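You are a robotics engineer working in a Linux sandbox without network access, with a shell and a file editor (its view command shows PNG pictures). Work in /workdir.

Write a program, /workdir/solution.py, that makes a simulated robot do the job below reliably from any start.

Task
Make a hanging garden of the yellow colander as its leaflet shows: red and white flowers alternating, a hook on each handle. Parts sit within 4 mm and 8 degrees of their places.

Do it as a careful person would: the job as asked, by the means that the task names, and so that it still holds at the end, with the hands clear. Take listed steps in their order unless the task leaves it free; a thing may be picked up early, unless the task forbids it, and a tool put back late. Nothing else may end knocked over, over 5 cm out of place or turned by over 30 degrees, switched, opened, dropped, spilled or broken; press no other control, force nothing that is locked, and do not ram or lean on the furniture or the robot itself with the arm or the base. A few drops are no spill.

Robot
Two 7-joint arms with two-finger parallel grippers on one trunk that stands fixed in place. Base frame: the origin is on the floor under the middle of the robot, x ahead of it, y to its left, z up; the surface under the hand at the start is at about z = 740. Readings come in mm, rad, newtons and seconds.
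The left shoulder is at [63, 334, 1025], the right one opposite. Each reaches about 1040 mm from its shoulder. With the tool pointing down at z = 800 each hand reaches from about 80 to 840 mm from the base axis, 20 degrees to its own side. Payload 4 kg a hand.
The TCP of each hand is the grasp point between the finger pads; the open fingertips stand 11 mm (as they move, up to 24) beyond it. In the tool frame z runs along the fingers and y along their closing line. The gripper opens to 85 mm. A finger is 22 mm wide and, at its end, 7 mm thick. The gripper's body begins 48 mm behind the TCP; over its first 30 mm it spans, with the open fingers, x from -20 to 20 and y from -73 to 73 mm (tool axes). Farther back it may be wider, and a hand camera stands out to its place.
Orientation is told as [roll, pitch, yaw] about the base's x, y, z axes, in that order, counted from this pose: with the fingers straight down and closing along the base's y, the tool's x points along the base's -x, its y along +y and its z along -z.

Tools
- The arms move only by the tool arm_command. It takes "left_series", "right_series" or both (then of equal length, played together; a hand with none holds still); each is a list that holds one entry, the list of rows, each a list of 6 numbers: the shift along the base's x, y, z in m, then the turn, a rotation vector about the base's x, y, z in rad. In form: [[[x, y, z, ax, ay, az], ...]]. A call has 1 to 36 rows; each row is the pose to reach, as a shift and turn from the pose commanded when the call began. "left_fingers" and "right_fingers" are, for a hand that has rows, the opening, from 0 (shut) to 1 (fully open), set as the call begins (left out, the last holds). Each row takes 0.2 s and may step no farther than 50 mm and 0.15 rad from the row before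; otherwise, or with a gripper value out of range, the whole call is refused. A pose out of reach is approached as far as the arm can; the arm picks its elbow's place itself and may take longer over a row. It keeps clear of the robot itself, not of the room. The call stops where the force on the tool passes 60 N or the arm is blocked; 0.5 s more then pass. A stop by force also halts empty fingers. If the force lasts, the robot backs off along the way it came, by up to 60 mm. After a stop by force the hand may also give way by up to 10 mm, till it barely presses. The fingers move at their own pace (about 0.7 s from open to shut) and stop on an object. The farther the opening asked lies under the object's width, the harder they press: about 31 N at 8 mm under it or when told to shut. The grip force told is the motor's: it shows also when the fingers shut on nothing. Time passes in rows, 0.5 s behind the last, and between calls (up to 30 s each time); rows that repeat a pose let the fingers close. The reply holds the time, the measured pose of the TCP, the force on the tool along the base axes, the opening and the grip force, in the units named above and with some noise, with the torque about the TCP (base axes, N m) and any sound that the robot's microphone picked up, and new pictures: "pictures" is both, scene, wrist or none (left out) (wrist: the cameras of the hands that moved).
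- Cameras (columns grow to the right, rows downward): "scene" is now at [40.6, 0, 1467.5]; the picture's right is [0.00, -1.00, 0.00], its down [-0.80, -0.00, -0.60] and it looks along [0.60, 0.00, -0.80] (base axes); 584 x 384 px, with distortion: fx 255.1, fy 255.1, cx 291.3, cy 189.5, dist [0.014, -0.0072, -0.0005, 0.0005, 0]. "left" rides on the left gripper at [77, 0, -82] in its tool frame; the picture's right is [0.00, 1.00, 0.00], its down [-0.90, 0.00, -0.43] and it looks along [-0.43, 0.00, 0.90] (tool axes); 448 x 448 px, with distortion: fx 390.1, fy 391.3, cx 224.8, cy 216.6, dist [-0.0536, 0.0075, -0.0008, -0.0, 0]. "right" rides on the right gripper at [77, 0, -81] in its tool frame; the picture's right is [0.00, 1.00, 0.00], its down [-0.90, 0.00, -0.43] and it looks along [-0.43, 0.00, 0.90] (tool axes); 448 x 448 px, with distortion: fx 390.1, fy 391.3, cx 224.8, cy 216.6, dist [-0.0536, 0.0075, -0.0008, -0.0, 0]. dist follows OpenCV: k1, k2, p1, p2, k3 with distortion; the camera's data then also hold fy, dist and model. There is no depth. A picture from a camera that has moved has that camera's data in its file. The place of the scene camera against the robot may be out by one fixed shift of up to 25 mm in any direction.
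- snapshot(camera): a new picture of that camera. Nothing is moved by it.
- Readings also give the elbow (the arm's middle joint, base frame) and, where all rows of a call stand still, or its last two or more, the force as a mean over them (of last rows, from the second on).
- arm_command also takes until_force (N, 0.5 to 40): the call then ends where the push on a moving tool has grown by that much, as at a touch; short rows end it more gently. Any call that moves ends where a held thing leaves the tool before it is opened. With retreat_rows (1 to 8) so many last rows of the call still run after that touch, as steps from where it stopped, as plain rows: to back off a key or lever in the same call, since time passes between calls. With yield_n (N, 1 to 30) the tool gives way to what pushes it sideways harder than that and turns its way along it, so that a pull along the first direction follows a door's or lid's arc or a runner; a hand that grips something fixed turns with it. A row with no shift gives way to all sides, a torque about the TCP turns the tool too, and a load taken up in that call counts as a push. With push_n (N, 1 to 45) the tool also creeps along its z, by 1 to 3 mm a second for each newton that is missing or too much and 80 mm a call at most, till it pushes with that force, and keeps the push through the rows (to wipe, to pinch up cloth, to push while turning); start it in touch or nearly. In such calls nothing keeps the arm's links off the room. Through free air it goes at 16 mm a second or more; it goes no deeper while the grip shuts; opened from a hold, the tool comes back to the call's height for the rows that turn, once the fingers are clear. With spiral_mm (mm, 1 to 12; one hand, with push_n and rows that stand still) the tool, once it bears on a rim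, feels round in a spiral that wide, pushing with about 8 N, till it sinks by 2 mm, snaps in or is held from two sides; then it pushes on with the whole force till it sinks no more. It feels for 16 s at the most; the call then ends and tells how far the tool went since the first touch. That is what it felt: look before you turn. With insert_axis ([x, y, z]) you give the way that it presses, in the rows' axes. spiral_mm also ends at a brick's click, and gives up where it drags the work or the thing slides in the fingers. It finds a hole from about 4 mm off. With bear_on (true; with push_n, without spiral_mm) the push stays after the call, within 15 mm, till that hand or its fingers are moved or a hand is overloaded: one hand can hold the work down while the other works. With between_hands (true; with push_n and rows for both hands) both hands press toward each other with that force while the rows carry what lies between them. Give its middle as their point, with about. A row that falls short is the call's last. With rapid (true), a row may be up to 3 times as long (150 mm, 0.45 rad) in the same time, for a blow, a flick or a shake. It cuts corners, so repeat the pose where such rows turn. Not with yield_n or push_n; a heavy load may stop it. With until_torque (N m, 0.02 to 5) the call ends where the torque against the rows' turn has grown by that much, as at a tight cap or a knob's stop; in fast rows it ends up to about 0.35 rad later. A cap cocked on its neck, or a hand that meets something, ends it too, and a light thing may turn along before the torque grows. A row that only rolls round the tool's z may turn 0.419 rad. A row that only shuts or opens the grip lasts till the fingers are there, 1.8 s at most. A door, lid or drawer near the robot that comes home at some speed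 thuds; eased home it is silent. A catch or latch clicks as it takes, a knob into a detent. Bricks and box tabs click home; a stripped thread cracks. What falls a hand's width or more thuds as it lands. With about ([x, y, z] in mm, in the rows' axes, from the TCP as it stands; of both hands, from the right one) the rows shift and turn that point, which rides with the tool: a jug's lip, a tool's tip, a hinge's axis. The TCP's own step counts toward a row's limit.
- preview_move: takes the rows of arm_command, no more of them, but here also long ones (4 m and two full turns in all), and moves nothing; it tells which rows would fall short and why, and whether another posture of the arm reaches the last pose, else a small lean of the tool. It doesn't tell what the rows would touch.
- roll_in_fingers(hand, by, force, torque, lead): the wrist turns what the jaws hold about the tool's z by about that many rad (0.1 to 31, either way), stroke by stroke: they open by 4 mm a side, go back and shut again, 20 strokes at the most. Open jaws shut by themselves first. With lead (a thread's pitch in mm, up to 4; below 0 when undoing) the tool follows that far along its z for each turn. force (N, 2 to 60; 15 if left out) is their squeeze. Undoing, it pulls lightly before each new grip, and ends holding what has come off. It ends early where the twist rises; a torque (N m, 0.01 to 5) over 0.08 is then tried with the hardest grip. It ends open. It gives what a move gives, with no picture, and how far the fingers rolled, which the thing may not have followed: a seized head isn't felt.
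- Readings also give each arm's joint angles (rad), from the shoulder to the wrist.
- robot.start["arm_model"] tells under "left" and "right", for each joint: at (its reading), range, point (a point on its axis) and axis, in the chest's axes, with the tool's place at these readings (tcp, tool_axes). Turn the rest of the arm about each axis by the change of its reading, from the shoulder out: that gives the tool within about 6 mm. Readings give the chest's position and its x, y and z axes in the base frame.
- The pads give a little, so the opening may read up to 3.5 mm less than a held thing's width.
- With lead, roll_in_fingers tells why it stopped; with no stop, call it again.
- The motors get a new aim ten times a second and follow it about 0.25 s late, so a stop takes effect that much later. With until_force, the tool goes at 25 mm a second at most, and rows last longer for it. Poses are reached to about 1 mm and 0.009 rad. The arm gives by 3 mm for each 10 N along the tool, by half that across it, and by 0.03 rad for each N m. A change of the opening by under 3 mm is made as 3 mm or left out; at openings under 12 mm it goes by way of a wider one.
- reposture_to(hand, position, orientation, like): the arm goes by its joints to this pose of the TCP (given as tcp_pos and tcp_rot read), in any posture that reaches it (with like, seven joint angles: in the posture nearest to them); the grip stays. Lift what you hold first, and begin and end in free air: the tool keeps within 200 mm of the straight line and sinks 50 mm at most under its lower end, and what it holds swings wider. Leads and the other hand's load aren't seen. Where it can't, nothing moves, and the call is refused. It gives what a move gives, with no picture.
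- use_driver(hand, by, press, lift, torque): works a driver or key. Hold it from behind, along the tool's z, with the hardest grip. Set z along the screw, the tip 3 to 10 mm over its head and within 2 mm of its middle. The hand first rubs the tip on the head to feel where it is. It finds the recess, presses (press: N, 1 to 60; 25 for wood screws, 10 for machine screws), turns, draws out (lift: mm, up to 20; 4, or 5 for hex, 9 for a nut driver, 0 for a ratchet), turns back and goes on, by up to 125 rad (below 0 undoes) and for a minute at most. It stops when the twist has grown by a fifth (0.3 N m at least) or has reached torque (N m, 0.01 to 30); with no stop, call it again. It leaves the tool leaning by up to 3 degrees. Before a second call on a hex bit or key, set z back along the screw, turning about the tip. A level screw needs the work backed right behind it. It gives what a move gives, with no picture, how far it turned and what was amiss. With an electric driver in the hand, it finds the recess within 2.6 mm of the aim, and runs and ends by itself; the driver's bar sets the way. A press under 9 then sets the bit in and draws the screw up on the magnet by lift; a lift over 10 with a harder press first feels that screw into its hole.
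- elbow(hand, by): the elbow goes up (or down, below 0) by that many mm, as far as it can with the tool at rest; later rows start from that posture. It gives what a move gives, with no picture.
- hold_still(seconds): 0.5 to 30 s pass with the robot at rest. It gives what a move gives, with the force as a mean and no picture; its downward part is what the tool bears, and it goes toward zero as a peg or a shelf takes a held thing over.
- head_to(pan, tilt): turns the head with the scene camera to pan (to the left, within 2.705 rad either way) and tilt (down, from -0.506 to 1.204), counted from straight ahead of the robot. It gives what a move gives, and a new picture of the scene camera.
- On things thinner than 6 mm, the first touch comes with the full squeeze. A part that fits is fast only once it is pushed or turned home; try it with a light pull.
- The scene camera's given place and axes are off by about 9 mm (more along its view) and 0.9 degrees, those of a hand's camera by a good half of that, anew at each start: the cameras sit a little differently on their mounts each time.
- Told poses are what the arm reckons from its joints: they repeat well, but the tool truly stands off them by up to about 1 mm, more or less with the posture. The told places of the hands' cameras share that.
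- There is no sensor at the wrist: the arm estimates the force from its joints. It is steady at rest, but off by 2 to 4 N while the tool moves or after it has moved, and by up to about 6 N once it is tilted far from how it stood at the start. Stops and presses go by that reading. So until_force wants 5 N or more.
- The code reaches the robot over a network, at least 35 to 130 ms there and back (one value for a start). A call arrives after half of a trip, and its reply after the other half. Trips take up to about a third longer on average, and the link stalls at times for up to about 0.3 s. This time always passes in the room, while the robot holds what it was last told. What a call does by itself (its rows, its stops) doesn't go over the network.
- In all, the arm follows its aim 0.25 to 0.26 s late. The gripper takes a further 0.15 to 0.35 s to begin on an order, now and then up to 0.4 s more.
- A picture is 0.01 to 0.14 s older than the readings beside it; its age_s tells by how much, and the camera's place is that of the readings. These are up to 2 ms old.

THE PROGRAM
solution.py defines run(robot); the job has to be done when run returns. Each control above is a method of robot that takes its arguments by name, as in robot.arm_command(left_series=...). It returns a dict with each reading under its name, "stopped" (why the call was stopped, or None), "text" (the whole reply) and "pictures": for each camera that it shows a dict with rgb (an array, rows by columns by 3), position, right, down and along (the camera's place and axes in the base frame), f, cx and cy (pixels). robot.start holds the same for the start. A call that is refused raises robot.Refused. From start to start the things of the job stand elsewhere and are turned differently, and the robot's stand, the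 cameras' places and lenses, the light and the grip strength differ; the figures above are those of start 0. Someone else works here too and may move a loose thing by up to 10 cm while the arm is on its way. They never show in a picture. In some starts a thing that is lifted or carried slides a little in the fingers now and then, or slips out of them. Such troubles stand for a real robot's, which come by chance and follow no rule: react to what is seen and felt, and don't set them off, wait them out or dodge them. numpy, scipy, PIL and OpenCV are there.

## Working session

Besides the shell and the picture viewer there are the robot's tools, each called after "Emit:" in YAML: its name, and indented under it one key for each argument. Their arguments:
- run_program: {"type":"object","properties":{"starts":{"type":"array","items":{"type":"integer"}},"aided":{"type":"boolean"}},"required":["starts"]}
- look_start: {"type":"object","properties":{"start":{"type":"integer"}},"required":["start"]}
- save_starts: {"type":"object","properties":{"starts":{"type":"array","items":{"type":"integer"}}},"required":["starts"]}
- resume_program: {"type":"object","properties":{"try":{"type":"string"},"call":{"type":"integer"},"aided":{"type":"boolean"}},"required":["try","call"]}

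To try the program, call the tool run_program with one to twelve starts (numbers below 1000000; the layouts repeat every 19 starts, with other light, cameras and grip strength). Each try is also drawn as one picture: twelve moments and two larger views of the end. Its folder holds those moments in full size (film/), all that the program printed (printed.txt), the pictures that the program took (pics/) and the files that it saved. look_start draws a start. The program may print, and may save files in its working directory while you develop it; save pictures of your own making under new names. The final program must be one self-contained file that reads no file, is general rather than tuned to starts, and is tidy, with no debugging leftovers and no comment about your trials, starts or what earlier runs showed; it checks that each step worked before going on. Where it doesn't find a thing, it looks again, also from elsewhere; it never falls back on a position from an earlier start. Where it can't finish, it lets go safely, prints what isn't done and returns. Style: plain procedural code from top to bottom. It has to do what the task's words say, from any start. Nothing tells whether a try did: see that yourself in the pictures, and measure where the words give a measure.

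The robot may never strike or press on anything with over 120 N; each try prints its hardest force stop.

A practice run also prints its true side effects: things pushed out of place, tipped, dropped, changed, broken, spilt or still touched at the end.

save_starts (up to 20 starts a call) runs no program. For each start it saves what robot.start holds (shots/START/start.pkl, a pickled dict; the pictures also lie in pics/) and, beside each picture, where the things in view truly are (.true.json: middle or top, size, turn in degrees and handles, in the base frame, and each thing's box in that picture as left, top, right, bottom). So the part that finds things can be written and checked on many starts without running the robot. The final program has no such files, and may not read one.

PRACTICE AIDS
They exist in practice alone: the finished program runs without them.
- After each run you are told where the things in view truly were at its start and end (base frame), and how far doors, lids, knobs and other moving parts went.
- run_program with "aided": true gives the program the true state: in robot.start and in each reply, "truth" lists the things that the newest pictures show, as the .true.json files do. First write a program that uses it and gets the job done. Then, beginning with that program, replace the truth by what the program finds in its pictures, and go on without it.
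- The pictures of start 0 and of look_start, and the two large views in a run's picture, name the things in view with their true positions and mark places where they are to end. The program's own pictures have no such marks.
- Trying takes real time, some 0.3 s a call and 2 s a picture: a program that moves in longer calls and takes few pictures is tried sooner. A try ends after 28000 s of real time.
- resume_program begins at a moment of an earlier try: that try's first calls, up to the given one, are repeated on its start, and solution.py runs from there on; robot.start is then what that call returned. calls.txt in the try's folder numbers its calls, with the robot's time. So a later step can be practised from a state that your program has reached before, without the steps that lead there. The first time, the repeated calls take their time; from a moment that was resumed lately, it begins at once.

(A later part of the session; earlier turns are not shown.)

```bash
cd /workdir && sed -n 1,420p solution.py
```

```text
"""Build the hanging garden in the yellow colander, in the order of its leaflet.

Lengths are in mm and angles in rad, in the robot's base frame. A hand's attitude is a heading (the
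side that its camera is on) and a lean (how far the fingers point that way instead of straight
down), so the closing line is always level.
"""
from contextlib import suppress
from itertools import product
from types import SimpleNamespace

import cv2
import numpy as np
from scipy import ndimage
from scipy.optimize import least_squares
from scipy.spatial import cKDTree
from scipy.spatial.transform import Rotation

UP = np.array([0.0, 0.0, 1.0])
SHOULDER = {"left": np.array([60.0, 330.0, 1025.0]), "right": np.array([60.0, -330.0, 1025.0])}
OTHER = {"left": "right", "right": "left"}
UPPER_ARM, FOREARM, WRIST_BACK = 420.8, 314.4, 309.5
MIN_REACH, MAX_REACH = 280.0, 724.0
OFF_THE_WALL = 160.0  # The wrist keeps this far from the wall on the right, which carries a rail of pegs.
UNSEEN_WALL = -520.0  # As long as that wall has not been seen, the arms keep in as if it stood this near.
CAMERA_AT = np.array([77.0, 0.0, -82.0])
CAMERA_ALONG = np.array([-0.43, 0.0, 0.903])
LOOK_DOWN = 0.44

rig = SimpleNamespace()
job = SimpleNamespace()


# ---------------------------------------------------------------- moving the arms

def wrap(angle, period=2 * np.pi):
    return (angle + period / 2) % period - period / 2


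def level(angle):
    return np.array([np.cos(angle), np.sin(angle), 0.0])


def bearing(vector):
    return np.arctan2(vector[1], vector[0])


def turn(angle):
    return np.array([level(angle), level(angle + np.pi / 2), UP]).T


def apart(a, b):
    return np.hypot(a[0] - b[0], a[1] - b[1])


def tool_axes(heading, lean):
    ahead = level(heading)
    return np.array([ahead * np.cos(lean) + UP * np.sin(lean), level(heading - np.pi / 2),
                     ahead * np.sin(lean) - UP * np.cos(lean)]).T


def attitude_of(axes):
    return np.arctan2(axes[0, 1], -axes[1, 1]), np.arctan2(axes[2, 0], -axes[2, 2])


def backed(pose, distance):
    """A hand's pose drawn back along its fingers."""
    return (pose[0] - distance * tool_axes(*pose[1:])[:, 2], *pose[1:])


def outward(hand, point):
    return bearing(np.asarray(point)[:2] - SHOULDER[hand][:2])


def unwound(hand, point, heading):
    """The heading that the wrist reaches without turning the camera past the shoulder."""
    return outward(hand, point) + wrap(heading - outward(hand, point))


def tool_frame(hand):
    axes = Rotation.from_euler("xyz", rig.reading[hand + "_tcp_rot"]).as_matrix() @ np.diag([-1.0, 1.0, -1.0])
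    return np.array(rig.reading[hand + "_tcp_pos"], float), axes


def tool_pose(hand):
    pos, axes = tool_frame(hand)
    heading, lean = attitude_of(axes)
    return pos, unwound(hand, pos, heading), lean


def wrist_from_shoulder(hand, pos, heading, lean):
    return pos - WRIST_BACK * tool_axes(heading, lean)[:, 2] - SHOULDER[hand]


def within_reach(hand, pos, heading, lean):
    """The point itself, or the nearest one at that height that the arm reaches clear of the wall."""
    wrist = wrist_from_shoulder(hand, pos, heading, lean)
    inward = (0.0, max(0.0, rig.wall + OFF_THE_WALL - wrist[1] - SHOULDER[hand][1]), 0.0)
    pos, wrist = pos + inward, wrist + inward
    limits = np.sqrt(np.maximum(np.array([MIN_REACH, MAX_REACH]) ** 2 - wrist[2] ** 2, 1.0))
    return pos + np.append(wrist[:2], 0.0) * (np.clip(1.0, *limits / np.hypot(*wrist[:2])) - 1)


def elbow_up(hand, pos, heading, lean):
    """Joint angles for a pose with the elbow right above the line from shoulder to wrist."""
    wrist = wrist_from_shoulder(hand, pos, heading, lean)
    span = np.linalg.norm(wrist)
    bend = np.arccos(np.clip((span ** 2 - UPPER_ARM ** 2 - FOREARM ** 2) / (2 * UPPER_ARM * FOREARM), -1, 1))
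    slant = np.arccos(wrist[2] / span) - np.arctan2(FOREARM * np.sin(bend), UPPER_ARM + FOREARM * np.cos(bend))
    forearm = Rotation.from_euler("ZY", [bearing(wrist), slant + bend]).as_matrix()
    tool = forearm.T @ tool_axes(heading, lean) @ turn(np.pi)
    roll = bearing(tool[:, 2])
    if abs(roll) > np.pi / 2 + 0.8 * np.hypot(*tool[:2, 2]):
        roll = wrap(roll, np.pi)
    tool = turn(-roll) @ tool
    side = np.sign(SHOULDER[hand][1])
    return np.array([-side * bearing(wrist), slant, 0.0, bend, side * roll, np.arctan2(tool[0, 2], tool[2, 2]),
                     side * np.arctan2(tool[1, 0], tool[1, 1])])


def command(hand, rows, opening=None, **options):
    options[hand + "_series"] = [np.array(rows, float).tolist()]
    if opening is not None:
        options[hand + "_fingers"] = float(np.clip(opening / 85, 0, 1))
    rig.reading = rig.robot.arm_command(**options)
    return rig.reading["stopped"]


def move(hand, pos, heading=None, lean=None, opening=None, step=36.0, settle=1, **options):
    """Go straight to a pose. Returns why the move was stopped, or None."""
    pos0, heading0, lean0 = tool_pose(hand)
    pos = np.asarray(pos, float)
    heading = heading0 if heading is None else unwound(hand, pos, heading)
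    lean = lean0 if lean is None else lean
    count = int(np.ceil(max(1, np.linalg.norm(pos - pos0) / step, np.hypot(heading - heading0, lean - lean0) / 0.11)))
    while True:
        way = np.linspace([*pos0, heading0, lean0], [*pos, heading, lean], count + 1)
        detour = np.array([within_reach(hand, pose[:3], *pose[3:]) - pose[:3] for pose in way])
        way[:, :3] += detour - np.linspace(detour[0], detour[-1], count + 1)
        if np.linalg.norm(np.diff(way[:, :3], axis=0), axis=1).max() < 44 or count > 200:
            break
        count += 2
    way = np.vstack([way[1:]] + [way[-1]] * settle)
    for first in range(0, len(way), 24):
        here, axes = tool_frame(hand)
        rows = np.array([[*(pose[:3] - here) / 1000, *Rotation.from_matrix(tool_axes(*pose[3:]) @ axes.T).as_rotvec()]
                         for pose in way[first:first + 24]])
        catch_up = np.linspace(0, rows[0], int(max(np.linalg.norm(rows[0].reshape(2, 3), axis=1) / (0.048, 0.14))) + 2)[1:-1]
        if command(hand, np.vstack([catch_up, rows]), opening, **options):
            break
    return rig.reading["stopped"]


def move_exactly(hand, pos, heading, lean, **options):
    stopped = move(hand, pos, heading, lean, **options)
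    for _ in range(2):
        if not stopped and np.linalg.norm(tool_frame(hand)[0] - pos) > 0.7:
            stopped = move(hand, pos, heading, lean)
    return stopped


def set_fingers(hand, opening):
    """Ask for an opening, and return what it is once the fingers have come to rest."""
    command(hand, np.zeros((5, 6)), opening)
    for _ in range(4):
        before = rig.reading[hand + "_opening"]
        command(hand, np.zeros((1, 6)))
        if abs(rig.reading[hand + "_opening"] - before) < 0.8:
            break
    return rig.reading[hand + "_opening"]


def rise(hand, height, **options):
    pos, heading, lean = tool_pose(hand)
    if pos[2] < height - 2:
        return move(hand, within_reach(hand, np.array([pos[0], pos[1], height]), heading, lean), **options)
    return None


def back_off(hand, distance):
    pos, axes = tool_frame(hand)
    move(hand, within_reach(hand, pos - distance * axes[:, 2], *attitude_of(axes)), step=15)


def swing(hand, pos, heading, lean):
    """Cross free air by the joints, which keeps the elbow up, in short legs, which keep the way straight."""
    start, goal = np.hstack(tool_pose(hand)), np.hstack([pos, unwound(hand, pos, heading), lean])
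    stops = [start, goal]
    if abs(goal - start)[3] > 0.5:
        stops[1:1] = [np.append(stop[:4], np.clip(stop[4], -0.1, 0.4)) for stop in stops if not -0.5 < stop[4] < 0.95]
    legs = [np.linspace(a, b, int(max(np.linalg.norm((b - a)[:3]) / 300, *abs(b - a)[3:] / (2.2, 0.9))) + 2)[1:]
            for a, b in zip(stops, stops[1:])]
    for leg in np.vstack(legs):
        pose = within_reach(hand, leg[:3], *leg[3:]), *leg[3:]
        try:
            rig.reading = rig.robot.reposture_to(hand=hand, position=pose[0].tolist(), like=elbow_up(hand, *pose).tolist(),
                                                 orientation=[0.0, float(leg[4]), float(wrap(leg[3] + np.pi))])
        except rig.robot.Refused:
            move(hand, *pose)
        if rig.reading["stopped"]:
            return rig.reading["stopped"]
    return None


def travel(hand, pos, heading, lean, height):
    """Go up to a safe height and across to above a point."""
    goal = within_reach(hand, np.array([pos[0], pos[1], max(height, pos[2])]), heading, lean)
    stopped = rise(hand, height, settle=0)
    return stopped if stopped and tool_frame(hand)[0][2] < height - 30 else swing(hand, goal, heading, lean)


def parking(hand):
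    return within_reach(hand, np.array([300.0, np.sign(SHOULDER[hand][1]) * 580.0, 1100.0]), 0.0, 0.0)


def reaches(hand, pos, heading, lean):
    """Whether the arm takes a pose with ease, clear of the wall, the trunk and the other hand's parking place."""
    wrist = wrist_from_shoulder(hand, pos, heading, lean)
    x, y, z = wrist + SHOULDER[hand]
    if not (MIN_REACH - 1 < np.linalg.norm(wrist) < MAX_REACH + 1 and y > rig.wall + OFF_THE_WALL - 1
            and np.hypot(x, y) > (280 if z < 1000 else 200)
            and min(apart(point, parking(OTHER[hand])) for point in (pos, (x, y))) > 200):
        return False
    joints, (low, high) = elbow_up(hand, pos, heading, lean), rig.ranges[hand].T
    return joints[0] < 1.25 and (np.abs(joints - (low + high) / 2) < np.minimum((high - low) / 2 - 0.06, 2.8)).all()


def park(hand):
    if hand in rig.out:
        travel(hand, parking(hand), 0.0, 0.0, rig.table + 300)
        rig.out.remove(hand)


def take_turn(hand):
    """Clear the table for one hand."""
    park(OTHER[hand])
    rig.out.add(hand)


def view(hand, target, distance, spin=0.0, lean=LOOK_DOWN):
    """Take a picture of a point from above with an empty hand."""
    take_turn(hand)
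    heading = outward(hand, target) + spin
    pos = target - tool_axes(heading, lean) @ (CAMERA_AT + CAMERA_ALONG * distance)
    pos = within_reach(hand, pos, heading, lean)
    if travel(hand, pos, heading, lean, rig.table + 270) or (pos[2] < rig.table + 270 and move(hand, pos, heading, lean)):
        raise RuntimeError("the %s arm was stopped on its way" % hand)
    return snapshot(hand)


# ---------------------------------------------------------------- cameras

def camera_of(picture, mount):
    """A picture with its camera's place, corrected by the measured error of the mount."""
    axes = Rotation.from_matrix(np.array([picture["right"], picture["down"], picture["along"]]).T).as_matrix()
    lens = np.array([[picture["f"], 0, picture["cx"]], [0, picture["fy"], picture["cy"]], [0, 0, 1.0]])
    return SimpleNamespace(at=picture["position"] + axes @ mount[:3], lens=lens, picture=picture,
                           axes=axes @ Rotation.from_rotvec(mount[3:]).as_matrix(),
                           dist=np.array(picture["dist"], float), rgb=picture["rgb"])


def snapshot(hand):
    return develop(rig.robot.snapshot(camera=hand)["pictures"][hand], hand)


def develop(picture, hand):
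    """A hand camera's picture with its brightness, its tint against the table's grey, and its edges."""
    cam = camera_of(picture, rig.mount[hand])
    cam.hand = hand
    smooth = cv2.GaussianBlur(cam.rgb.astype(np.float32), (0, 0), 1.0) + 8
    cam.bright = smooth.mean(2)
    cam.tint = (np.log(smooth[..., [0, 2]] / smooth[..., [1]]) - rig.grey[hand]).astype(np.float32)
    dx, dy = (cv2.Sobel(np.sqrt(smooth), -1, *order) * 100 for order in ((1, 0), (0, 1)))
    on_edge = cv2.Canny(dx.astype(np.int16), dy.astype(np.int16), 110, 170, L2gradient=True) > 0
    doubled = on_edge * np.minimum(np.hypot(dx, dy).max(2) / 300, 1) * np.exp(1j * np.angle(((dx + 1j * dy) ** 2).sum(2)))
    cam.edges = np.dstack([doubled.real, doubled.imag]).astype(np.float32)
    return cam


def project(cam, points):
    local = (np.asarray(points, float) - cam.at) @ cam.axes
    x, y = np.moveaxis(np.clip(local[..., :2] / np.maximum(local[..., 2:], 1.0), -1.6, 1.6), -1, 0)
    k1, k2, p1, p2, k3 = cam.dist
    r2 = x * x + y * y
    gain = 1 + r2 * (k1 + r2 * (k2 + r2 * k3))
    bent = np.stack([x * gain + 2 * p1 * x * y + p2 * (r2 + 2 * x * x),
                     y * gain + 2 * p2 * x * y + p1 * (r2 + 2 * y * y)], -1)
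    return bent * np.diag(cam.lens)[:2] + cam.lens[:2, 2]


def unproject(cam, pixels, height):
    """Where the rays of pixels reach a height."""
    flat = cv2.undistortPoints(np.asarray(pixels, float).reshape(-1, 1, 2), cam.lens, cam.dist).reshape(-1, 2)
    rays = np.c_[flat, np.ones(len(flat))] @ cam.axes.T
    return cam.at + rays * ((height - cam.at[2]) / np.minimum(rays[:, 2], -0.05))[:, None]


def sample(image, pixels):
    count = pixels.size // 2
    grid = np.resize(pixels.astype(np.float32), (count // 1024 + 1, 1024, 2))
    values = cv2.remap(image.astype(np.float32), grid, None, cv2.INTER_LINEAR, borderMode=cv2.BORDER_CONSTANT)
    return values.reshape(grid.size // 2, -1)[:count].reshape(pixels.shape[:-1] + image.shape[2:])


def blobs(mask, least=1):
    """Masks of the connected parts of a mask, the largest first."""
    count, labels, stats, _ = cv2.connectedComponentsWithStats(mask.astype(np.uint8))
    order = sorted(range(1, count), key=lambda i: -stats[i, 4])
    return [labels == i for i in order if stats[i, 4] >= least]


def middle_of(mask):
    return np.argwhere(mask).mean(0)[::-1]


def ring(radius, height, centre=(0.0, 0.0), count=24):
    angles = np.arange(count) * 2 * np.pi / count
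    return np.c_[centre[0] + radius * np.cos(angles), centre[1] + radius * np.sin(angles), np.full(count, height)]


def lines(corners, count=12):
    return np.array([np.linspace(a, b, count + 2)[1:-1] for a, b in zip(corners, corners[1:])])


def lattice(*ranges):
    return np.stack(np.meshgrid(*ranges, indexing="ij"), -1).reshape(-1, len(ranges))


def posed(curves, places, turns):
    """Copies of some curves at several places, each turned by its rotation vector."""
    turned = curves.reshape(-1, 3) @ Rotation.from_rotvec(turns).as_matrix().transpose(0, 2, 1)
    return (turned + places[:, None]).reshape((-1,) + curves.shape)


def agreement(cam, curves, slack):
    """For each set of curves, the share that runs along edges of the picture, give or take some mm."""
    pixels = project(cam, curves)
    blur = max(0.8, slack * cam.lens[0, 0] / np.linalg.norm(curves.reshape(-1, 3).mean(0) - cam.at))
    field = cv2.GaussianBlur(cam.edges, (0, 0), blur) * blur * 2.3
    field /= np.maximum(1, np.linalg.norm(field, axis=2, keepdims=True))
    dx, dy = np.moveaxis(np.gradient(pixels, axis=-2), -1, 0)
    seen = sample(field, pixels)
    return ((seen[..., 0] * (dy * dy - dx * dx) - seen[..., 1] * 2 * dx * dy) / (dx * dx + dy * dy + 1e-9)).mean((-1, -2))


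def mark_wires(cam, behind=None):
    """Mark what differs from a picture of the background, or else from its own surroundings."""
    behind = cv2.medianBlur(cam.rgb, 23) if behind is None else behind.rgb
    change = np.log((cv2.GaussianBlur(cam.rgb, (0, 0), 0.8) + 30.0) / (cv2.GaussianBlur(behind, (0, 0), 0.8) + 30.0))
    cam.wires = np.clip(np.linalg.norm(change - np.median(change, (0, 1)), axis=2) / 0.19 - 0.3, 0, 1).astype(np.float32)
    return cam


def wire_agreement(cam, curves, slack):
    """For each set of curves, how well they follow a marked wire that is free on both its sides."""
    scale = cam.lens[0, 0] / np.linalg.norm(curves.reshape(-1, 3).mean(0) - cam.at)
    field, pixels = cv2.GaussianBlur(cam.wires, (0, 0), max(slack, 0.7) * scale), project(cam, curves)
    across = np.gradient(pixels, axis=-2)[..., ::-1] * (1, -1)
    across *= (3.4 + slack) * scale / (np.linalg.norm(across, axis=-1, keepdims=True) + 1e-9)
    return (sample(field, pixels) - (sample(field, pixels + across) + sample(field, pixels - across)) / 2).mean((-1, -2))


def fit_edges(cams, curves_at, start, steps, slack, measure=agreement):
    """Search ever finer grids of parameters for the curves that lie best on the pictures' edges."""
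    best, offsets = np.array(start, float), lattice(*[np.arange(-2, 3)] * len(start)) * steps
    while True:
        scores = np.mean([measure(cam, curves_at(best + offsets), max(slack, 0.45)) for cam in cams], 0)
        best = best + offsets[scores.argmax()]
        if slack < 0.15:
            return best, scores.max()
        offsets, slack = offsets * 0.55, slack * 0.55


def fit_pose(cam, curves, place, axes, pivot, freedoms, slack, measure=agreement):
    """Fit a thing's pose by steps along some freedoms, each a shift and a turn about a pivot."""
    def poses_at(steps):
        motion = steps @ np.array(freedoms)
        turns = Rotation.from_rotvec(motion[:, 3:])
        return pivot + turns.apply(place - pivot) + motion[:, :3], (turns * Rotation.from_matrix(axes)).as_rotvec()

    steps, score = fit_edges([cam], lambda p: posed(curves, *poses_at(p)), np.zeros(len(freedoms)), 1, slack, measure)
    places, turns = poses_at(steps[None])
    return places[0], Rotation.from_rotvec(turns[0]).as_matrix(), score


def shift(vector):
    return np.append(vector, np.zeros(3))


def twist(vector):
    return np.append(np.zeros(3), vector)


# ---------------------------------------------------------------- the colander, and the hand cameras' mounts

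RIM = np.vstack([ring(121.2, 130.8, count=96), ring(118.1, 129.3, count=96)]).reshape(8, 24, 3)


def drain_holes():
    """The holes of the colander, with x along its handles and z from the table."""
    half = [(72.2, 6.5, 51.4), (75.3, 17.6, 55.7), (81.8, 6.4, 60.5), (81.7, 23.9, 63.8), (88.3, 12.7, 68.8),
            (89.9, 23.9, 74.0), (95.3, 6.4, 77.8), (97.3, 17.6, 83.5), (101.6, 6.5, 89.3)]
    cluster = np.array([(89.2, 0.0, 68.8)] + [(x, side * y, z) for x, y, z in half for side in (1, -1)])
    bottom = ([np.zeros(3)] + [12.8 * level(k * np.pi / 3) for k in range(6)]
              + [25.3 * level(0.2596 + k * np.pi / 6) for k in range(12)])
    return np.vstack([np.array(bottom) + 29.6 * UP] + [cluster @ turn(0.1526 + k * np.pi / 3).T for k in range(6)])


def dark_dots(cam):
    bright = cv2.GaussianBlur(cam.rgb[..., :2].astype(np.float32).mean(2), (0, 0), 0.8)
    around = cv2.morphologyEx(bright, cv2.MORPH_CLOSE, cv2.getStructuringElement(cv2.MORPH_ELLIPSE, (19, 19)))
    depth = (around - bright) / np.maximum(around, 50)
    count, labels, stats, _ = cv2.connectedComponentsWithStats(((depth > 0.18) & (around > 70)).astype(np.uint8))
    dots = [i for i in range(1, count) if 4 <= stats[i, 4] <= 220 and max(stats[i, 2:4]) <= 18
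            and stats[i, 4] > 0.45 * stats[i, 2] * stats[i, 3]]
    return np.array(ndimage.center_of_mass(np.clip(depth - 0.12, 0, 0.25), labels, dots)).reshape(-1, 2)[:, ::-1]


def vote_for_colander(cam, dots, holes, heights):
    """The place and yaw at which most drain holes fall on dark dots."""
    best, cell = (0, None), 2.5
```

```bash
cd /workdir && python -c "
from PIL import Image
import glob
im=Image.open('runs/051_start77/film.png'); print(im.size)
print(Image.open(sorted(glob.glob('runs/051_start77/film/*'))[-1]).size)
"; sed -n 420,900p solution.py
```

```text
(1280, 1000)
(640, 400)
    best, cell = (0, None), 2.5
    for foot in rig.table + np.array(heights):
        seen = np.array([unproject(cam, dots, foot + z)[:, :2] for z in holes[:, 2]])
        for yaw in np.arange(0, np.pi / 3, 0.03):
            origins = (seen - (holes @ turn(yaw).T)[:, None, :2]).reshape(-1, 2)
            corner = np.median(seen[0], axis=0) - 40 * cell
            cells = np.clip((origins - corner) // cell, -4, 83).astype(int) + 4
            votes = np.bincount(cells @ [88, 1], minlength=88 * 88).reshape(88, 88)[1:-1, 1:-1]
            votes = cv2.GaussianBlur(votes.astype(np.float32), (0, 0), 0.8)
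            if votes.max() > best[0]:
                peak = corner + (np.array(np.unravel_index(votes.argmax(), votes.shape)) - 2.5) * cell
                best = (votes.max(), np.array([*peak, foot, 0.0, 0.0, yaw]))
    return best[1]


def spot_colander():
    """Rough place of the largest yellow thing in the head camera."""
    for pan, tilt in ((0.0, 0.95), (0.4, 0.85), (-0.4, 0.85)):
        cam = camera_of(rig.robot.head_to(pan=pan, tilt=tilt)["pictures"]["scene"], np.zeros(6))
        red, green, blue = np.moveaxis(cam.rgb.astype(float), -1, 0)
        yellow = (green > 1.35 * blue + 12) & (green > 0.78 * red) & (red > 0.85 * green)
        for blob in blobs(yellow, least=800)[:1]:
            return unproject(cam, [middle_of(blob)], rig.table + 105)[0] - 105 * UP
    raise RuntimeError("the colander was not found")


def match_holes(cam, dots, pose):
    """Pair drain holes with dark dots, from a rough pose of the colander on."""
    def pixels_at(p):
        return project(cam, drain_holes() @ Rotation.from_euler("xyz", p[3:]).as_matrix().T + p[:3])

    for limit in (7.0, 4.0, 2.5, 1.5):
        gaps, closest = cKDTree(dots).query(pixels_at(pose))
        good = gaps < limit
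        if good.sum() >= 8:
            pose = least_squares(lambda p: (pixels_at(p)[good] - dots[closest[good]]).ravel(), pose,
                                 loss="soft_l1", x_scale="jac").x
    return drain_holes()[good], dots[closest[good]], pose


def fit_drain_holes(cams, mount, known=None):
    """The colander's place and yaw from its holes, or None. With no pose known, the camera's mount is fitted too."""
    free, pairs, start = known is None, [], None
    for cam in cams:
        dots = dark_dots(cam)
        if len(dots) < (50 if free else 10):
            continue
        pose = vote_for_colander(cam, dots, drain_holes(), np.arange(-24, 25, 8) if free else [0])
        pose[5] = pose[5] if start is None else start[3] + wrap(pose[5] - start[3], np.pi / 3)
        holes, seen, fitted = max((match_holes(cam, dots, rough) for rough in ([pose] if free else [known, pose])),
                                  key=lambda match: len(match[0]))
        if len(holes) >= max(50 if free else 10, 0.4 * len(dots)):
            pairs.append((cam.picture, holes, seen))
            start = (pose if free else fitted)[[0, 1, 2, 5]] if start is None else start
    if len(pairs) < (4 if free else 1):
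        return None

    def misses(p):
        """The misses in pixels, and the errors of the mount and of the arm's pose in each picture by their usual sizes."""
        errors = p[4:].reshape(-1, 6)
        mounts = errors[0] + errors[1:] if free else [mount]
        return np.concatenate([(project(camera_of(picture, error), points @ turn(p[3]).T + p[:3]) - dots).ravel()
                               for (picture, points, dots), error in zip(pairs, mounts)]
                              + [np.ravel(errors[:1] * np.repeat([0.04, 30], 3)),
                                 np.ravel(errors[1:] * np.repeat([0.4, 150], 3)), [0 if free else 2 * (p[2] - rig.table)]])

    fit = least_squares(misses, np.append(start, np.zeros(6 * (len(pairs) + 1) * free)), x_scale="jac")
    return (fit.x[:3], fit.x[3], fit.x[4:10]) if fit.fun.std() < 1.5 and np.abs(fit.x[10:]).max(initial=0) < 4 else None


def calibrate(hand):
    """Measure a hand camera's mount and grey on the colander. Returns the colander's place, yaw and pictures."""
    for _ in range(4):
        park("left")
        park("right")
        middle = spot_colander() + 30 * UP
        side = np.sign(SHOULDER[hand][1])
        cams = [view(hand, middle, distance, side * spin, lean) for distance, spin, lean in
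                ((400, 0, 0.44), (290, -1.4, 0.44), (270, -0.5, 0.05), (290, 0, 0.8), (270, 0.6, 0.1), (290, 1.5, 0.44))]
        fit = fit_drain_holes(cams, np.zeros(6))
        if fit:
            colours = np.vstack([cam.rgb[:290:4, ::4].reshape(-1, 3) for cam in cams]) + 8.0
            tints = np.log(colours[:, [0, 2]] / colours[:, [1]])
            rig.grey[hand] = np.median(tints[(np.abs(tints).max(1) < 0.35) & (colours.max(1) < 230)], 0)
            rig.mount[hand] = fit[2]
            return fit[0], fit[1], [develop(cam.picture, hand) for cam in cams]
    raise RuntimeError("the colander could not be measured")


def handle_edges():
    """Both edges of the bar and the legs of each handle, as seen from above."""
    curves = []
    for leg in ([(140.4, 24), (139, 29.5), (135.5, 34), (130, 38), (124, 40.3), (119, 41.7)],
                [(132.8, 23), (132, 25.5), (130.2, 28), (126.5, 31.3), (123, 33.3), (120, 34.7)]):
        bend = np.c_[lines(np.array(leg), 5).reshape(-1, 2)[:24], np.full(24, 126.0)]
        curves += [bend, bend * (1, -1, 1), lines(bend[:1] * [(1, 1, 1), (1, -1, 1)], 24)[0]]
    return np.vstack([curves, curves @ turn(np.pi).T])


def measure_colander():
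    """Calibrate both hands, and find the table's height and the colander with its handles."""
    first = calibrate("right")[0]
    place, yaw, cams = calibrate("left")
    rig.table = (first[2] + place[2]) / 2
    poses = np.array([(*place[:2], yaw + k * np.pi / 3) for k in range(3)])
    scores = sum(agreement(cam, standing(handle_edges(), poses, rig.table), 1.5) for cam in cams)
    job.at, job.yaw = np.array([*place[:2], rig.table]), poses[scores.argmax(), 2]


# ---------------------------------------------------------------- the parts, and finding them

def rectangle(half_length, half_width, height, middle=0.0):
    return lines(np.array([(middle + x * half_length, y * half_width, height)
                           for x, y in ((1, 1), (-1, 1), (-1, -1), (1, -1), (1, 1))]), 24)


def thrice(points):
    return np.array([points @ turn(k * 2 * np.pi / 3).T for k in range(3)])


# Seen from above, a part has an outline of edges and a face of its tint, maybe beside darker spots.
# It is gripped at the height "grip" with the fingertips no lower than "low"; "jaws" are its width,
# the opening to come with and the opening to ask for. Its foot ends "seat" over the table.
HOLES = np.array([77.5 * level(np.pi / 6 + k * np.pi / 3) for k in range(6)])
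FLOWER = dict(radius=25, height=96, period=2 * np.pi / 3, least=0.4, grip=70, low=55, jaws=(46, 64, 44), seat=94,
              outline=thrice(ring(12.1, 87, (11.7, 0), 42)[np.r_[-12:12]]),
              face=thrice(ring(6, 90, (12, 0), 8)).reshape(-1, 3),
              profile=[(13, 0), (19.5, 46), (23.5, 52), (23.5, 70), (20, 96)])
PLAIN = dict(period=0.0, dark=None, fallen=None, profile=None)
NEEDED = {"pad": 1, "disc": 1, "cup": 1, "pot": 6, "red": 3, "white": 3, "stopper": 1, "block": 1}
PARTS = {kind: SimpleNamespace(**dict(PLAIN, part=kind, **fields)) for kind, fields in {
    "pad": dict(radius=27, height=20, outline=np.array([ring(27, 20)]), least=0.45, face=ring(17, 20),
                tint=(-0.61, -0.10), spread=(0.3, 0.22), grip=13, low=5, jaws=(54, 72, 41), seat=32,
                profile=[(27, 0), (27, 20)]),
    "disc": dict(radius=115, height=22, period=np.pi / 3, least=0.4,
                 outline=np.array([ring(114.7, 6.5), ring(26, 22), ring(20.7, 22)] + [ring(24.5, 6.5, at) for at in HOLES]),
                 face=np.vstack([ring(42, 6.5, count=12), ring(108, 6.5, count=12)]), tint=(0.25, -0.24),
                 spread=(0.13, 0.13), grip=18, low=9, jaws=(52, 72, 44), seat=124),
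    "cup": dict(radius=25, height=80, outline=np.array([ring(25, 80), ring(15.8, 80)]), least=0.52, face=ring(20.3, 80),
                dark=ring(9, 80, count=8), tint=(0.03, -0.08), spread=(0.1, 0.14), grip=73, low=63, jaws=(50, 68, 41),
                seat=84, profile=[(19.5, 0), (19.5, 62), (25, 63), (25, 80)]),
    "pot": dict(radius=28, height=54, outline=np.array([ring(28.2, 54), ring(23.7, 54)]), least=0.45, face=ring(25, 54),
                tint=(0.5, -0.18), spread=(0.17, 0.14), grip=51, low=41, jaws=(55, 72, 46), seat=90,
                profile=[(17, 0), (23.5, 38), (28, 39), (28, 54)]),
    "red": dict(FLOWER, tint=(1.15, 0.26), spread=(0.45, 0.3)),
    "white": dict(FLOWER, tint=(-0.03, 0.04), spread=(0.14, 0.16), dark=thrice(ring(2, 74, (-20, 0), 3)).reshape(-1, 3)),
    "stopper": dict(radius=24, height=33, outline=np.array([ring(23.3, 11), ring(7.8, 33)]), least=0.38, face=ring(15, 11),
                    tint=(-0.47, 0.42), spread=(0.3, 0.22), grip=25, low=14, jaws=(16, 40, 8), seat=155,
                    profile=[(15, 0), (23.3, 9), (22, 12), (8, 13), (8, 33)]),
    "block": dict(radius=67, height=57, period=np.pi, least=0.38, face=lattice(np.linspace(-55, 55, 8), [-11, 11], [24]),
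                  outline=np.vstack([rectangle(65, 18, 24)] + [rectangle(13, 2.7, 24, slot)[::2] for slot in (32.5, -32.5)]),
                  tint=(0.3, -0.3), spread=(0.19, 0.25)),
}.items()}


def flanks(*corners):
    """Both flanks of a round part between pairs of (radius, height) corners."""
    return np.array([lines(np.array([(0, side * r, z) for r, z in pair]), 24)[0] for pair in corners for side in (1, -1)])


def arch(radius, height):
    return ring(radius, height, count=48)[None, 12:36]


def body_of(kind):
    """Points spread evenly over the side of a round part that stands at the origin."""
    radii, heights = np.transpose(PARTS[kind].profile)
    levels = np.linspace(0, heights[-1], int(heights[-1]) // 3 + 1)
    return np.vstack([ring(np.interp(z, heights, radii), z, count=17) for z in levels])


def add_fallen(name, kind, tilt, held, outline, face, dark, least):
    """Enter a way in which a part comes to rest after a fall: tilted toward x, with its height "held" over the origin."""
    axes = Rotation.from_rotvec([0, tilt, 0]).as_matrix()
    foot = -np.array([held * np.sin(tilt), 0, (body_of(kind) @ axes.T)[:, 2].min()])
    body, outline, face, dark = (None if points is None else points @ axes.T + foot
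                                 for points in (body_of(kind), outline, face, dark))
    grip = foot[2] + held * np.cos(tilt)
    PARTS[name] = SimpleNamespace(**dict(
        vars(PARTS[kind]), fallen=SimpleNamespace(tilt=tilt, body=body), period=2 * np.pi, height=body[:, 2].max(),
        outline=outline, face=face, dark=dark, least=least, grip=grip, low=max(grip - 13, 3)))


add_fallen("lying cup", "cup", 1.48, 70,
           np.vstack([flanks([(19.5, 2), (19.5, 60)], [(25, 63), (25, 80)]), arch(19, 0), arch(25, 80)]),
           lattice([-12], [-9, 0, 9], np.linspace(8, 72, 6)), lattice([0], [-30, 30], [10, 30, 50]), 0.47)
add_fallen("lying pot", "pot", 1.32, 44,
           np.vstack([flanks([(17, 0), (23.5, 38)], [(28, 41), (28, 54)]), arch(17, 0), arch(28, 54)]),
           lattice([-10], [-10, 0, 10], np.linspace(8, 48, 6)), None, 0.42)
add_fallen("upturned pot", "pot", np.pi, 47, np.array([ring(17, 0), ring(28, 40)]),
           np.vstack([ring(11, 0, count=12), ring(23, 40, count=12)]), None, 0.5)
add_fallen("lying stopper", "stopper", 2.27, 10, np.array([ring(23.3, 9), ring(15, 0)]), ring(10, 0), None, 0.38)
PARTS["lying stopper"].jaws = (47, 64, 38)
BLOOMS = [ring(9.5, 0, (87, side * 11), 36)[:, [2, 1, 0]] - (7, 0, 0) for side in (1, -1)]
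for colour in ("red", "white"):
    add_fallen("lying " + colour, colour, 1.38, 48,
               np.vstack([flanks([(13, 2), (19.5, 44)]), arch(13, 0), [BLOOMS[0][np.r_[-5:19]], BLOOMS[1][np.r_[-18:6]]]]),
               lattice([-8], [-14, -11, -8, 8, 11, 14], [84, 87, 90]), lattice([-12], [-9, 0, 9], [55, 65]), 0.3)
    PARTS["lying " + colour].jaws = (45, 64, 41)


def coloured(cam, kind):
    return (np.abs(cam.tint - PARTS[kind].tint) < PARTS[kind].spread).all(2)


def leafy(cam):
    return (cam.tint[..., 0] < -0.2) & (cam.tint[..., 1] < -0.3)


def standing(curves, poses, foot):
    """Curves at poses given as x, y and, where it matters, yaw."""
    return posed(curves, np.c_[poses[:, :2], np.full(len(poses), foot)], poses[:, 2:].sum(1)[:, None] * UP)


def find_things(kind, cam, foot):
    """Things of a kind that rest at a height, picked by the tint of their face and fitted by their edges."""
    shape, mask = PARTS[kind], coloured(cam, kind)
    if kind.endswith("white"):
        reach = np.ones((int(26000 / (cam.at[2] - foot - 60)) | 1, 1))
        mask &= cv2.dilate(cv2.dilate(cv2.erode(leafy(cam).astype(np.uint8), None), reach), reach.T) > 0
    cell = 6.0 if shape.radius > 50 else 3.0
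    spots = unproject(cam, np.vstack([np.argwhere(mask)[::5, ::-1], [[224, 224]]]), foot + shape.face[0, 2])[:, :2]
    spots = np.unique(np.round(spots[np.linalg.norm(spots - cam.at[:2], axis=1) < 900] / cell), axis=0) * cell
    poses = np.vstack([np.c_[spots - (turn(yaw) @ shape.face[0])[:2], np.full(len(spots), yaw)]
                       for yaw in np.arange(0, shape.period + 0.01, 0.8 / cell)])[:, :3 if shape.period else 2]

    def mean_at(image, points):
        return sample(image, project(cam, standing(points, poses, foot))).mean(1) if len(poses) else np.zeros(0)

    poses = poses[mean_at(mask, shape.face[1::5]) > 0.5]
    poses = poses[mean_at(mask, shape.face) > 0.7]
    if shape.dark is not None:
        poses = poses[mean_at(cam.bright, shape.face) > 1.3 * mean_at(cam.bright, shape.dark)]
    if kind in ("lying red", "lying white"):
        poses = poses[mean_at(leafy(cam), shape.dark) > 0.3]
    found = []
    scores = agreement(cam, standing(shape.outline, poses, foot), cell / 2) if len(poses) else []
    while len(poses) and scores.max() > 0.45 * shape.least:
        near = np.linalg.norm(poses[:, :2] - poses[scores.argmax(), :2], axis=1) < 1.5 * shape.radius
        starts = poses[near][np.argsort(-scores[near])[:12 if shape.fallen else 1:2]]
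        pose, score = max((fit_edges([cam], lambda p: standing(shape.outline, p, foot), start,
                                     [cell / 2, cell / 2, 0.3 / cell][:len(start)], cell / 3) for start in starts),
                          key=lambda fit: fit[1])
        known = any(old.kind == kind and apart(old.at, pose) < 6 for old in job.loose)
        if score > shape.least * (0.7 if known else 1):
            found.append(SimpleNamespace(kind=kind, at=np.array([*pose[:2], foot]), yaw=pose[2:].sum(), score=score))
        poses, scores = poses[~near], scores[~near]
    return found


def leaflet_points(across, heights):
    """Points on the leaflet's sloping board, from the middle of its foot."""
    return np.stack(np.broadcast_arrays(0.56 * np.asarray(heights), across, heights), -1)


def find_leaflet(cam):
    """Points all over the leaflet's stand, or None if it is not in the picture."""
    corners = leaflet_points([-211, -211, 0, 211, 211, 0, -211], [0, 266, 266, 266, 0, 0, 0])
    curves = np.vstack([lines(corners), lines(leaflet_points(0, [10, 240]))]
                       + [lines(leaflet_points([-202, 0, 202], height)) for height in (85, 163, 240)])
    poses = lattice(np.arange(640, 900, 8), np.arange(-400, 500, 12), np.arange(-0.3, 0.31, 0.05))
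    scores = agreement(cam, standing(curves[:, ::2], poses, rig.table), 4)
    pose, score = max((fit_edges([cam], lambda p: standing(curves, p, rig.table), start, [3, 5, 0.02], 2.5)
                       for start in poses[np.argsort(-scores)[:60:4]]), key=lambda fit: fit[1])
    if score < 0.3:
        return None
    board = leaflet_points(*lattice(np.linspace(-212, 212, 31), np.linspace(0, 266, 23)).T)
    sides = lattice(np.linspace(0, 196, 15), [-212, 212], np.linspace(0, 266, 20))
    return standing(np.vstack([board, sides[sides[:, 0] >= 0.56 * sides[:, 2]]]), pose[None], rig.table)[0]


# ---------------------------------------------------------------- what stands where

# Views that cover the table, each as hand, x, y, heading and lean.
SURVEY = [("right", 440, -580, -1.5, 0.85), ("right", 780, -560, -0.9, 0.85), ("right", 780, -340, 0, 0.55),
          ("right", 760, -70, 0, 0.5), ("right", 430, -70, 0, 0.44), ("right", 430, -330, 0, 0.44),
          ("left", 470, 150, 0, 0.44), ("left", 780, 170, 0, 0.5), ("left", 780, 470, 0, 0.55), ("left", 470, 480, 0, 0.44)]
CORNERS = [("right", 640, -250, 0.7, 0.44), ("right", 300, -200, 1.2, 0.3), ("left", 640, 300, -0.7, 0.44),
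           ("left", 300, 200, -1.2, 0.3)]


def column(at, radius, height, lid=True):
    count = max(8, int(radius * 0.8))
    return at + np.vstack([ring(radius, z, count=count) for z in np.linspace(0, height, int(height / 13) + 2)]
                          + [ring(min(radius / 2, 26), height, count=12)] * lid)


def surface(thing):
    if PARTS[thing.kind].fallen:
        return thing.at + PARTS[thing.kind].fallen.body @ turn(thing.yaw).T
    if thing.kind == "block":
        return standing(np.vstack([rectangle(65, 18, 24)[:, ::2], rectangle(45, 3, 57)[:, ::2]]).reshape(-1, 3),
                        np.array([(*thing.at[:2], thing.yaw)]), thing.at[2])[0]
    if thing.kind in ("disc", "stopper"):
        return np.vstack([column(thing.at, PARTS[thing.kind].radius, 10),
                          column(thing.at, PARTS[thing.kind].jaws[0] / 2, PARTS[thing.kind].height)])
    return column(thing.at, PARTS[thing.kind].radius, PARTS[thing.kind].height)


def seat_of(kind, hole=None):
    return job.at + (0 if hole is None else turn(job.yaw + job.skew) @ HOLES[hole]) + PARTS[kind].seat * UP


def colander_surface():
    wall = [ring(radius, z, count=70) for radius, z in ((72, 51), (89, 69), (102, 89), (111, 108), (117, 130))]
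    handles = np.vstack([handle_edges()[:, ::5].reshape(-1, 3) * (1, 1, share) for share in (0.3, 0.55, 0.8, 1.03)])
    return job.at + np.vstack(wall + [column(0, 121, 131, False), handles @ turn(job.yaw).T])


def planted(kinds, hole=-1):
    return [column(seat_of(kind, k), PARTS[kind].radius, PARTS[kind].height)
            for kind, k in job.done if k != hole and kind in kinds]


def obstacles(without=None, hole=-1):
    """Points on all that is known to stand about, but for one loose thing or what is planted in one hole."""
    return np.vstack([job.leaflet, colander_surface()] + planted(("cup", "pot", "red", "white", "stopper"), hole)
                     + [surface(thing) for thing in job.loose if thing is not without])


def note_things(cam, sought=None):
    """Enter the upright things of a picture, and fallen ones of a part that is sought, as loose things. Returns them."""
    def beside_colander(kinds):
        return [thing for kind in kinds for thing in find_things(kind, cam, rig.table) if apart(thing.at, job.at) > 95
                and apart(unproject(cam, project(cam, surface(thing).mean(0)), rig.table + 140)[0], job.at) > 105]

    found = beside_colander(NEEDED)
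    fallen = beside_colander([kind for kind, shape in PARTS.items() if shape.fallen and shape.part == sought])
    found += [thing for thing in fallen if all(apart(thing.at, other.at) > 36 for other in found)]
    for thing in sorted(found, key=lambda thing: thing.score - PARTS[thing.kind].least):
        large = thing.kind in ("disc", "block")
        job.loose = [old for old in job.loose if apart(old.at, thing.at) > (76 if large and old.kind == thing.kind else 36)]
        job.loose.append(thing)
    return [thing for thing in found if any(thing is other for other in job.loose)]


def loose(part):
    return [thing for thing in job.loose if PARTS[thing.kind].part == part]


def forget(thing):
    job.loose = [other for other in job.loose if other is not thing]


def silhouettes(cam, clouds, margin=17):
    """The part of a picture that the open fingers and some known things take up."""
    known = np.zeros(cam.bright.shape, np.uint8)
    known[260:, :95] = known[260:, 353:] = 1
    for points in clouds:
        cv2.fillConvexPoly(known, cv2.convexHull(project(cam, points).astype(np.int32)), 1)
    return cv2.dilate(known, np.ones((margin, margin))) > 0


def find_clutter(cams):
    """Points that some picture shows as coloured but unknown, and that none shows as bare table."""
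    cells = lattice(np.arange(250, 1000, 14), np.arange(-800, 800, 14), rig.table + np.array([30, 60, 90, 120]))
    coloured_in, bare_in = np.zeros((2, len(cells)))
    for cam in cams:
        tinted = np.abs(cam.tint).max(2) > 0.2
        unknown = ~silhouettes(cam, [job.leaflet, colander_surface()] + [surface(thing) for thing in job.loose])
        pixels = project(cam, cells)
        coloured_in += sample(unknown & ndimage.binary_opening(tinted, iterations=2), pixels)
        bare_in += sample(unknown & ~ndimage.binary_dilation(tinted, iterations=3), pixels)
    return cells[(coloured_in > 0.5) & (bare_in < 0.5)]


def find_wall(cams):
    """Where the table ends at the lighter wall on the right."""
    across, steps = np.arange(-440, -960, -3), 0
    for cam in cams:
        pixels = project(cam, lattice(np.arange(300, 800, 10), across, [rig.table])).reshape(-1, len(across), 2)
        shade, inside = np.log(sample(cam.bright, pixels) + 1), (np.abs(pixels - 224) < 220).all(2)
        steps += (np.clip(shade[:, 6:] - shade[:, :-6], -0.4, 0.4) * (inside[:, 6:] & inside[:, :-6])).mean(0)
    return across[steps.argmax() + 3] if steps.max() > 0.3 else rig.wall


def survey(hand, x, y, heading, lean, sought=None):
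    take_turn(hand)
    if rig.reading[hand + "_opening"] < 60:
        set_fingers(hand, 85)
    cam = view(hand, np.array([x, y, rig.table]), 520, heading - outward(hand, (x, y)), lean)
    note_things(cam, sought)
    return cam


def missing(part):
    return len(loose(part)) + sum(kind == part for kind, _ in job.done) < NEEDED[part]


def look_for(part, near):
    """Look round a point and then over the table, till as many of a part are known as are still needed."""
    hand = min(SHOULDER, key=lambda hand: apart(SHOULDER[hand], near) - 150 * (hand in rig.out))
    x, y = np.clip(near[:2], (380, rig.wall + 150), (780, 500))
    elsewhere = sorted(SURVEY + CORNERS, key=lambda stop: apart(stop[1:], near))
    for stop in [(hand, x, y, outward(hand, (x, y)), LOOK_DOWN)] + elsewhere:
        if missing(part):
            survey(*stop, part)


def mark_colours(cam, part):
    """Mark each pixel as speaking for a fallen part, against it, or neither where it shows something known."""
    flower = part in ("red", "white")
    alike = ("red", "white") if flower else (part,)
    marks = (cam.tint[..., 0] > 0.45) & (cam.tint[..., 1] < 0.05) if part == "pot" else coloured(cam, part)
    if part in ("cup", "white"):
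        marks &= cam.bright > 1.3 * np.median(cam.bright)
    if flower:
        marks |= leafy(cam) | ((cam.bright < 0.65 * np.median(cam.bright)) & (np.abs(cam.tint - (0.15, -0.1)) < 0.15).all(2))
    known = silhouettes(cam, [cloud[cloud[:, 2] > rig.table + 125] for cloud in planted(alike)], 7)
    known |= silhouettes(cam, [job.leaflet] + [surface(thing) for kind in alike for thing in loose(kind)])
    hidden = silhouettes(cam, planted(("red", "white")))
    cam.marks = np.where(marks, 1.0 - known, 0.4 * hidden - 0.7)
    return cam


def colour_agreement(cam, bodies, slack):
    """For each body, the sum of the marks that it covers in a picture."""
    pixels = project(cam, bodies)
    spread = pixels - pixels.mean(-2, keepdims=True)
    area = np.sqrt(np.linalg.det(spread.swapaxes(-1, -2) @ spread)) / pixels.shape[-2]
    return area * sample(cv2.GaussianBlur(cam.marks, (0, 0), slack), pixels).mean(-1)


def fit_stray(part, cams, floor):
    """Points on the part that some marked pictures show over a floor in the colander, or None. It may be sunk in a hole."""
    body = body_of(part) - PARTS[part].height / 2 * UP

    def bodies_at(p):
        bodies = posed(body[::len(body) // 100], p[:, :3], np.c_[p[:, 3:], np.zeros(len(p))])
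        return np.maximum(bodies, (-np.inf, -np.inf, floor))

    places = lattice(np.arange(-128, 129, 8), np.arange(-128, 129, 8), np.arange(4, 100, 8)) + (*job.at[:2], floor)
    place = places[sum(colour_agreement(cam, places[:, None] + lattice(*[[-12, 0, 12]] * 3), 2) for cam in cams).argmax()]
    poses = lattice([-14, 0, 14], [-14, 0, 14], [-42, -28, -14, 0, 14], *[np.arange(-3, 3.1, 0.5)] * 2)
    poses = poses[np.hypot(*poses[:, 3:].T) < 3.2] + (*place, 0, 0)
    starts = poses[np.argsort(-sum(colour_agreement(cam, bodies_at(poses), 4) for cam in cams))[:24:3]]
    pose, _ = max((fit_edges(cams, bodies_at, start, [3, 3, 3, 0.12, 0.12], 1.0, colour_agreement) for start in starts),
                  key=lambda fit: fit[1])
    axes = Rotation.from_rotvec([*pose[3:], 0]).as_matrix()
    new = np.mean([sample(cam.marks == 1, project(cam, bodies_at(pose[None]))) for cam in cams])
    return body @ axes.T + pose[:3] if new > 0.25 else None


def take_stock():
    for across in (0.7 * job.at[1], 200.0, -100.0):
        target = np.array([880.0, across, rig.table + 110])
        job.leaflet = find_leaflet(view("left", target, 560, -outward("left", target), 0.9))
        if job.leaflet is not None:
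            break
    else:
        raise RuntimeError("the leaflet was not found")
    cams = [survey(*stop) for stop in SURVEY]
    job.clutter, rig.wall = find_clutter(cams), find_wall(cams)


# ---------------------------------------------------------------- choosing how to hold the hand

AROUND = np.arange(0, 2 * np.pi, np.pi / 18)


def fingertip(opening):
    """How far the fingertips stand beyond the TCP."""
    return np.sqrt(57 ** 2 - (opening / 2 - 5) ** 2) - 31.9


def hand_boxes(opening):
    """The hand as boxes in the tool's frame: from and to along x, half the width, from and to along z."""
    tip, half = fingertip(opening), opening / 2
    return np.array([(-11, 11, half + 7, tip - 6, tip), (-11, 11, half + 13, tip - 42, tip - 6),
                     (-16, 16, half + 32, tip - 75, tip - 42), (-20, 20, 73, -100, -48), (-54, 66, 38, -160, -82),
                     (66, 100, 20, -120, -83), (40, 80, 50, -162, -128), (-50, 50, 50, -370, -160)], np.float32)


def gap_to_hand(points, opening):
    """The least room between the hand and some points in the tool's frame."""
    (x, y, z), boxes = points.astype(np.float32).T, hand_boxes(opening).T[..., None]
    return np.sqrt((np.maximum(np.maximum(boxes[0] - x, x - boxes[1]), 0) ** 2 + np.maximum(abs(y) - boxes[2], 0) ** 2
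                    + np.maximum(np.maximum(boxes[3] - z, z - boxes[4]), 0) ** 2).min(initial=1e6))


def clearance(points, hand, pos, heading, lean, opening):
```

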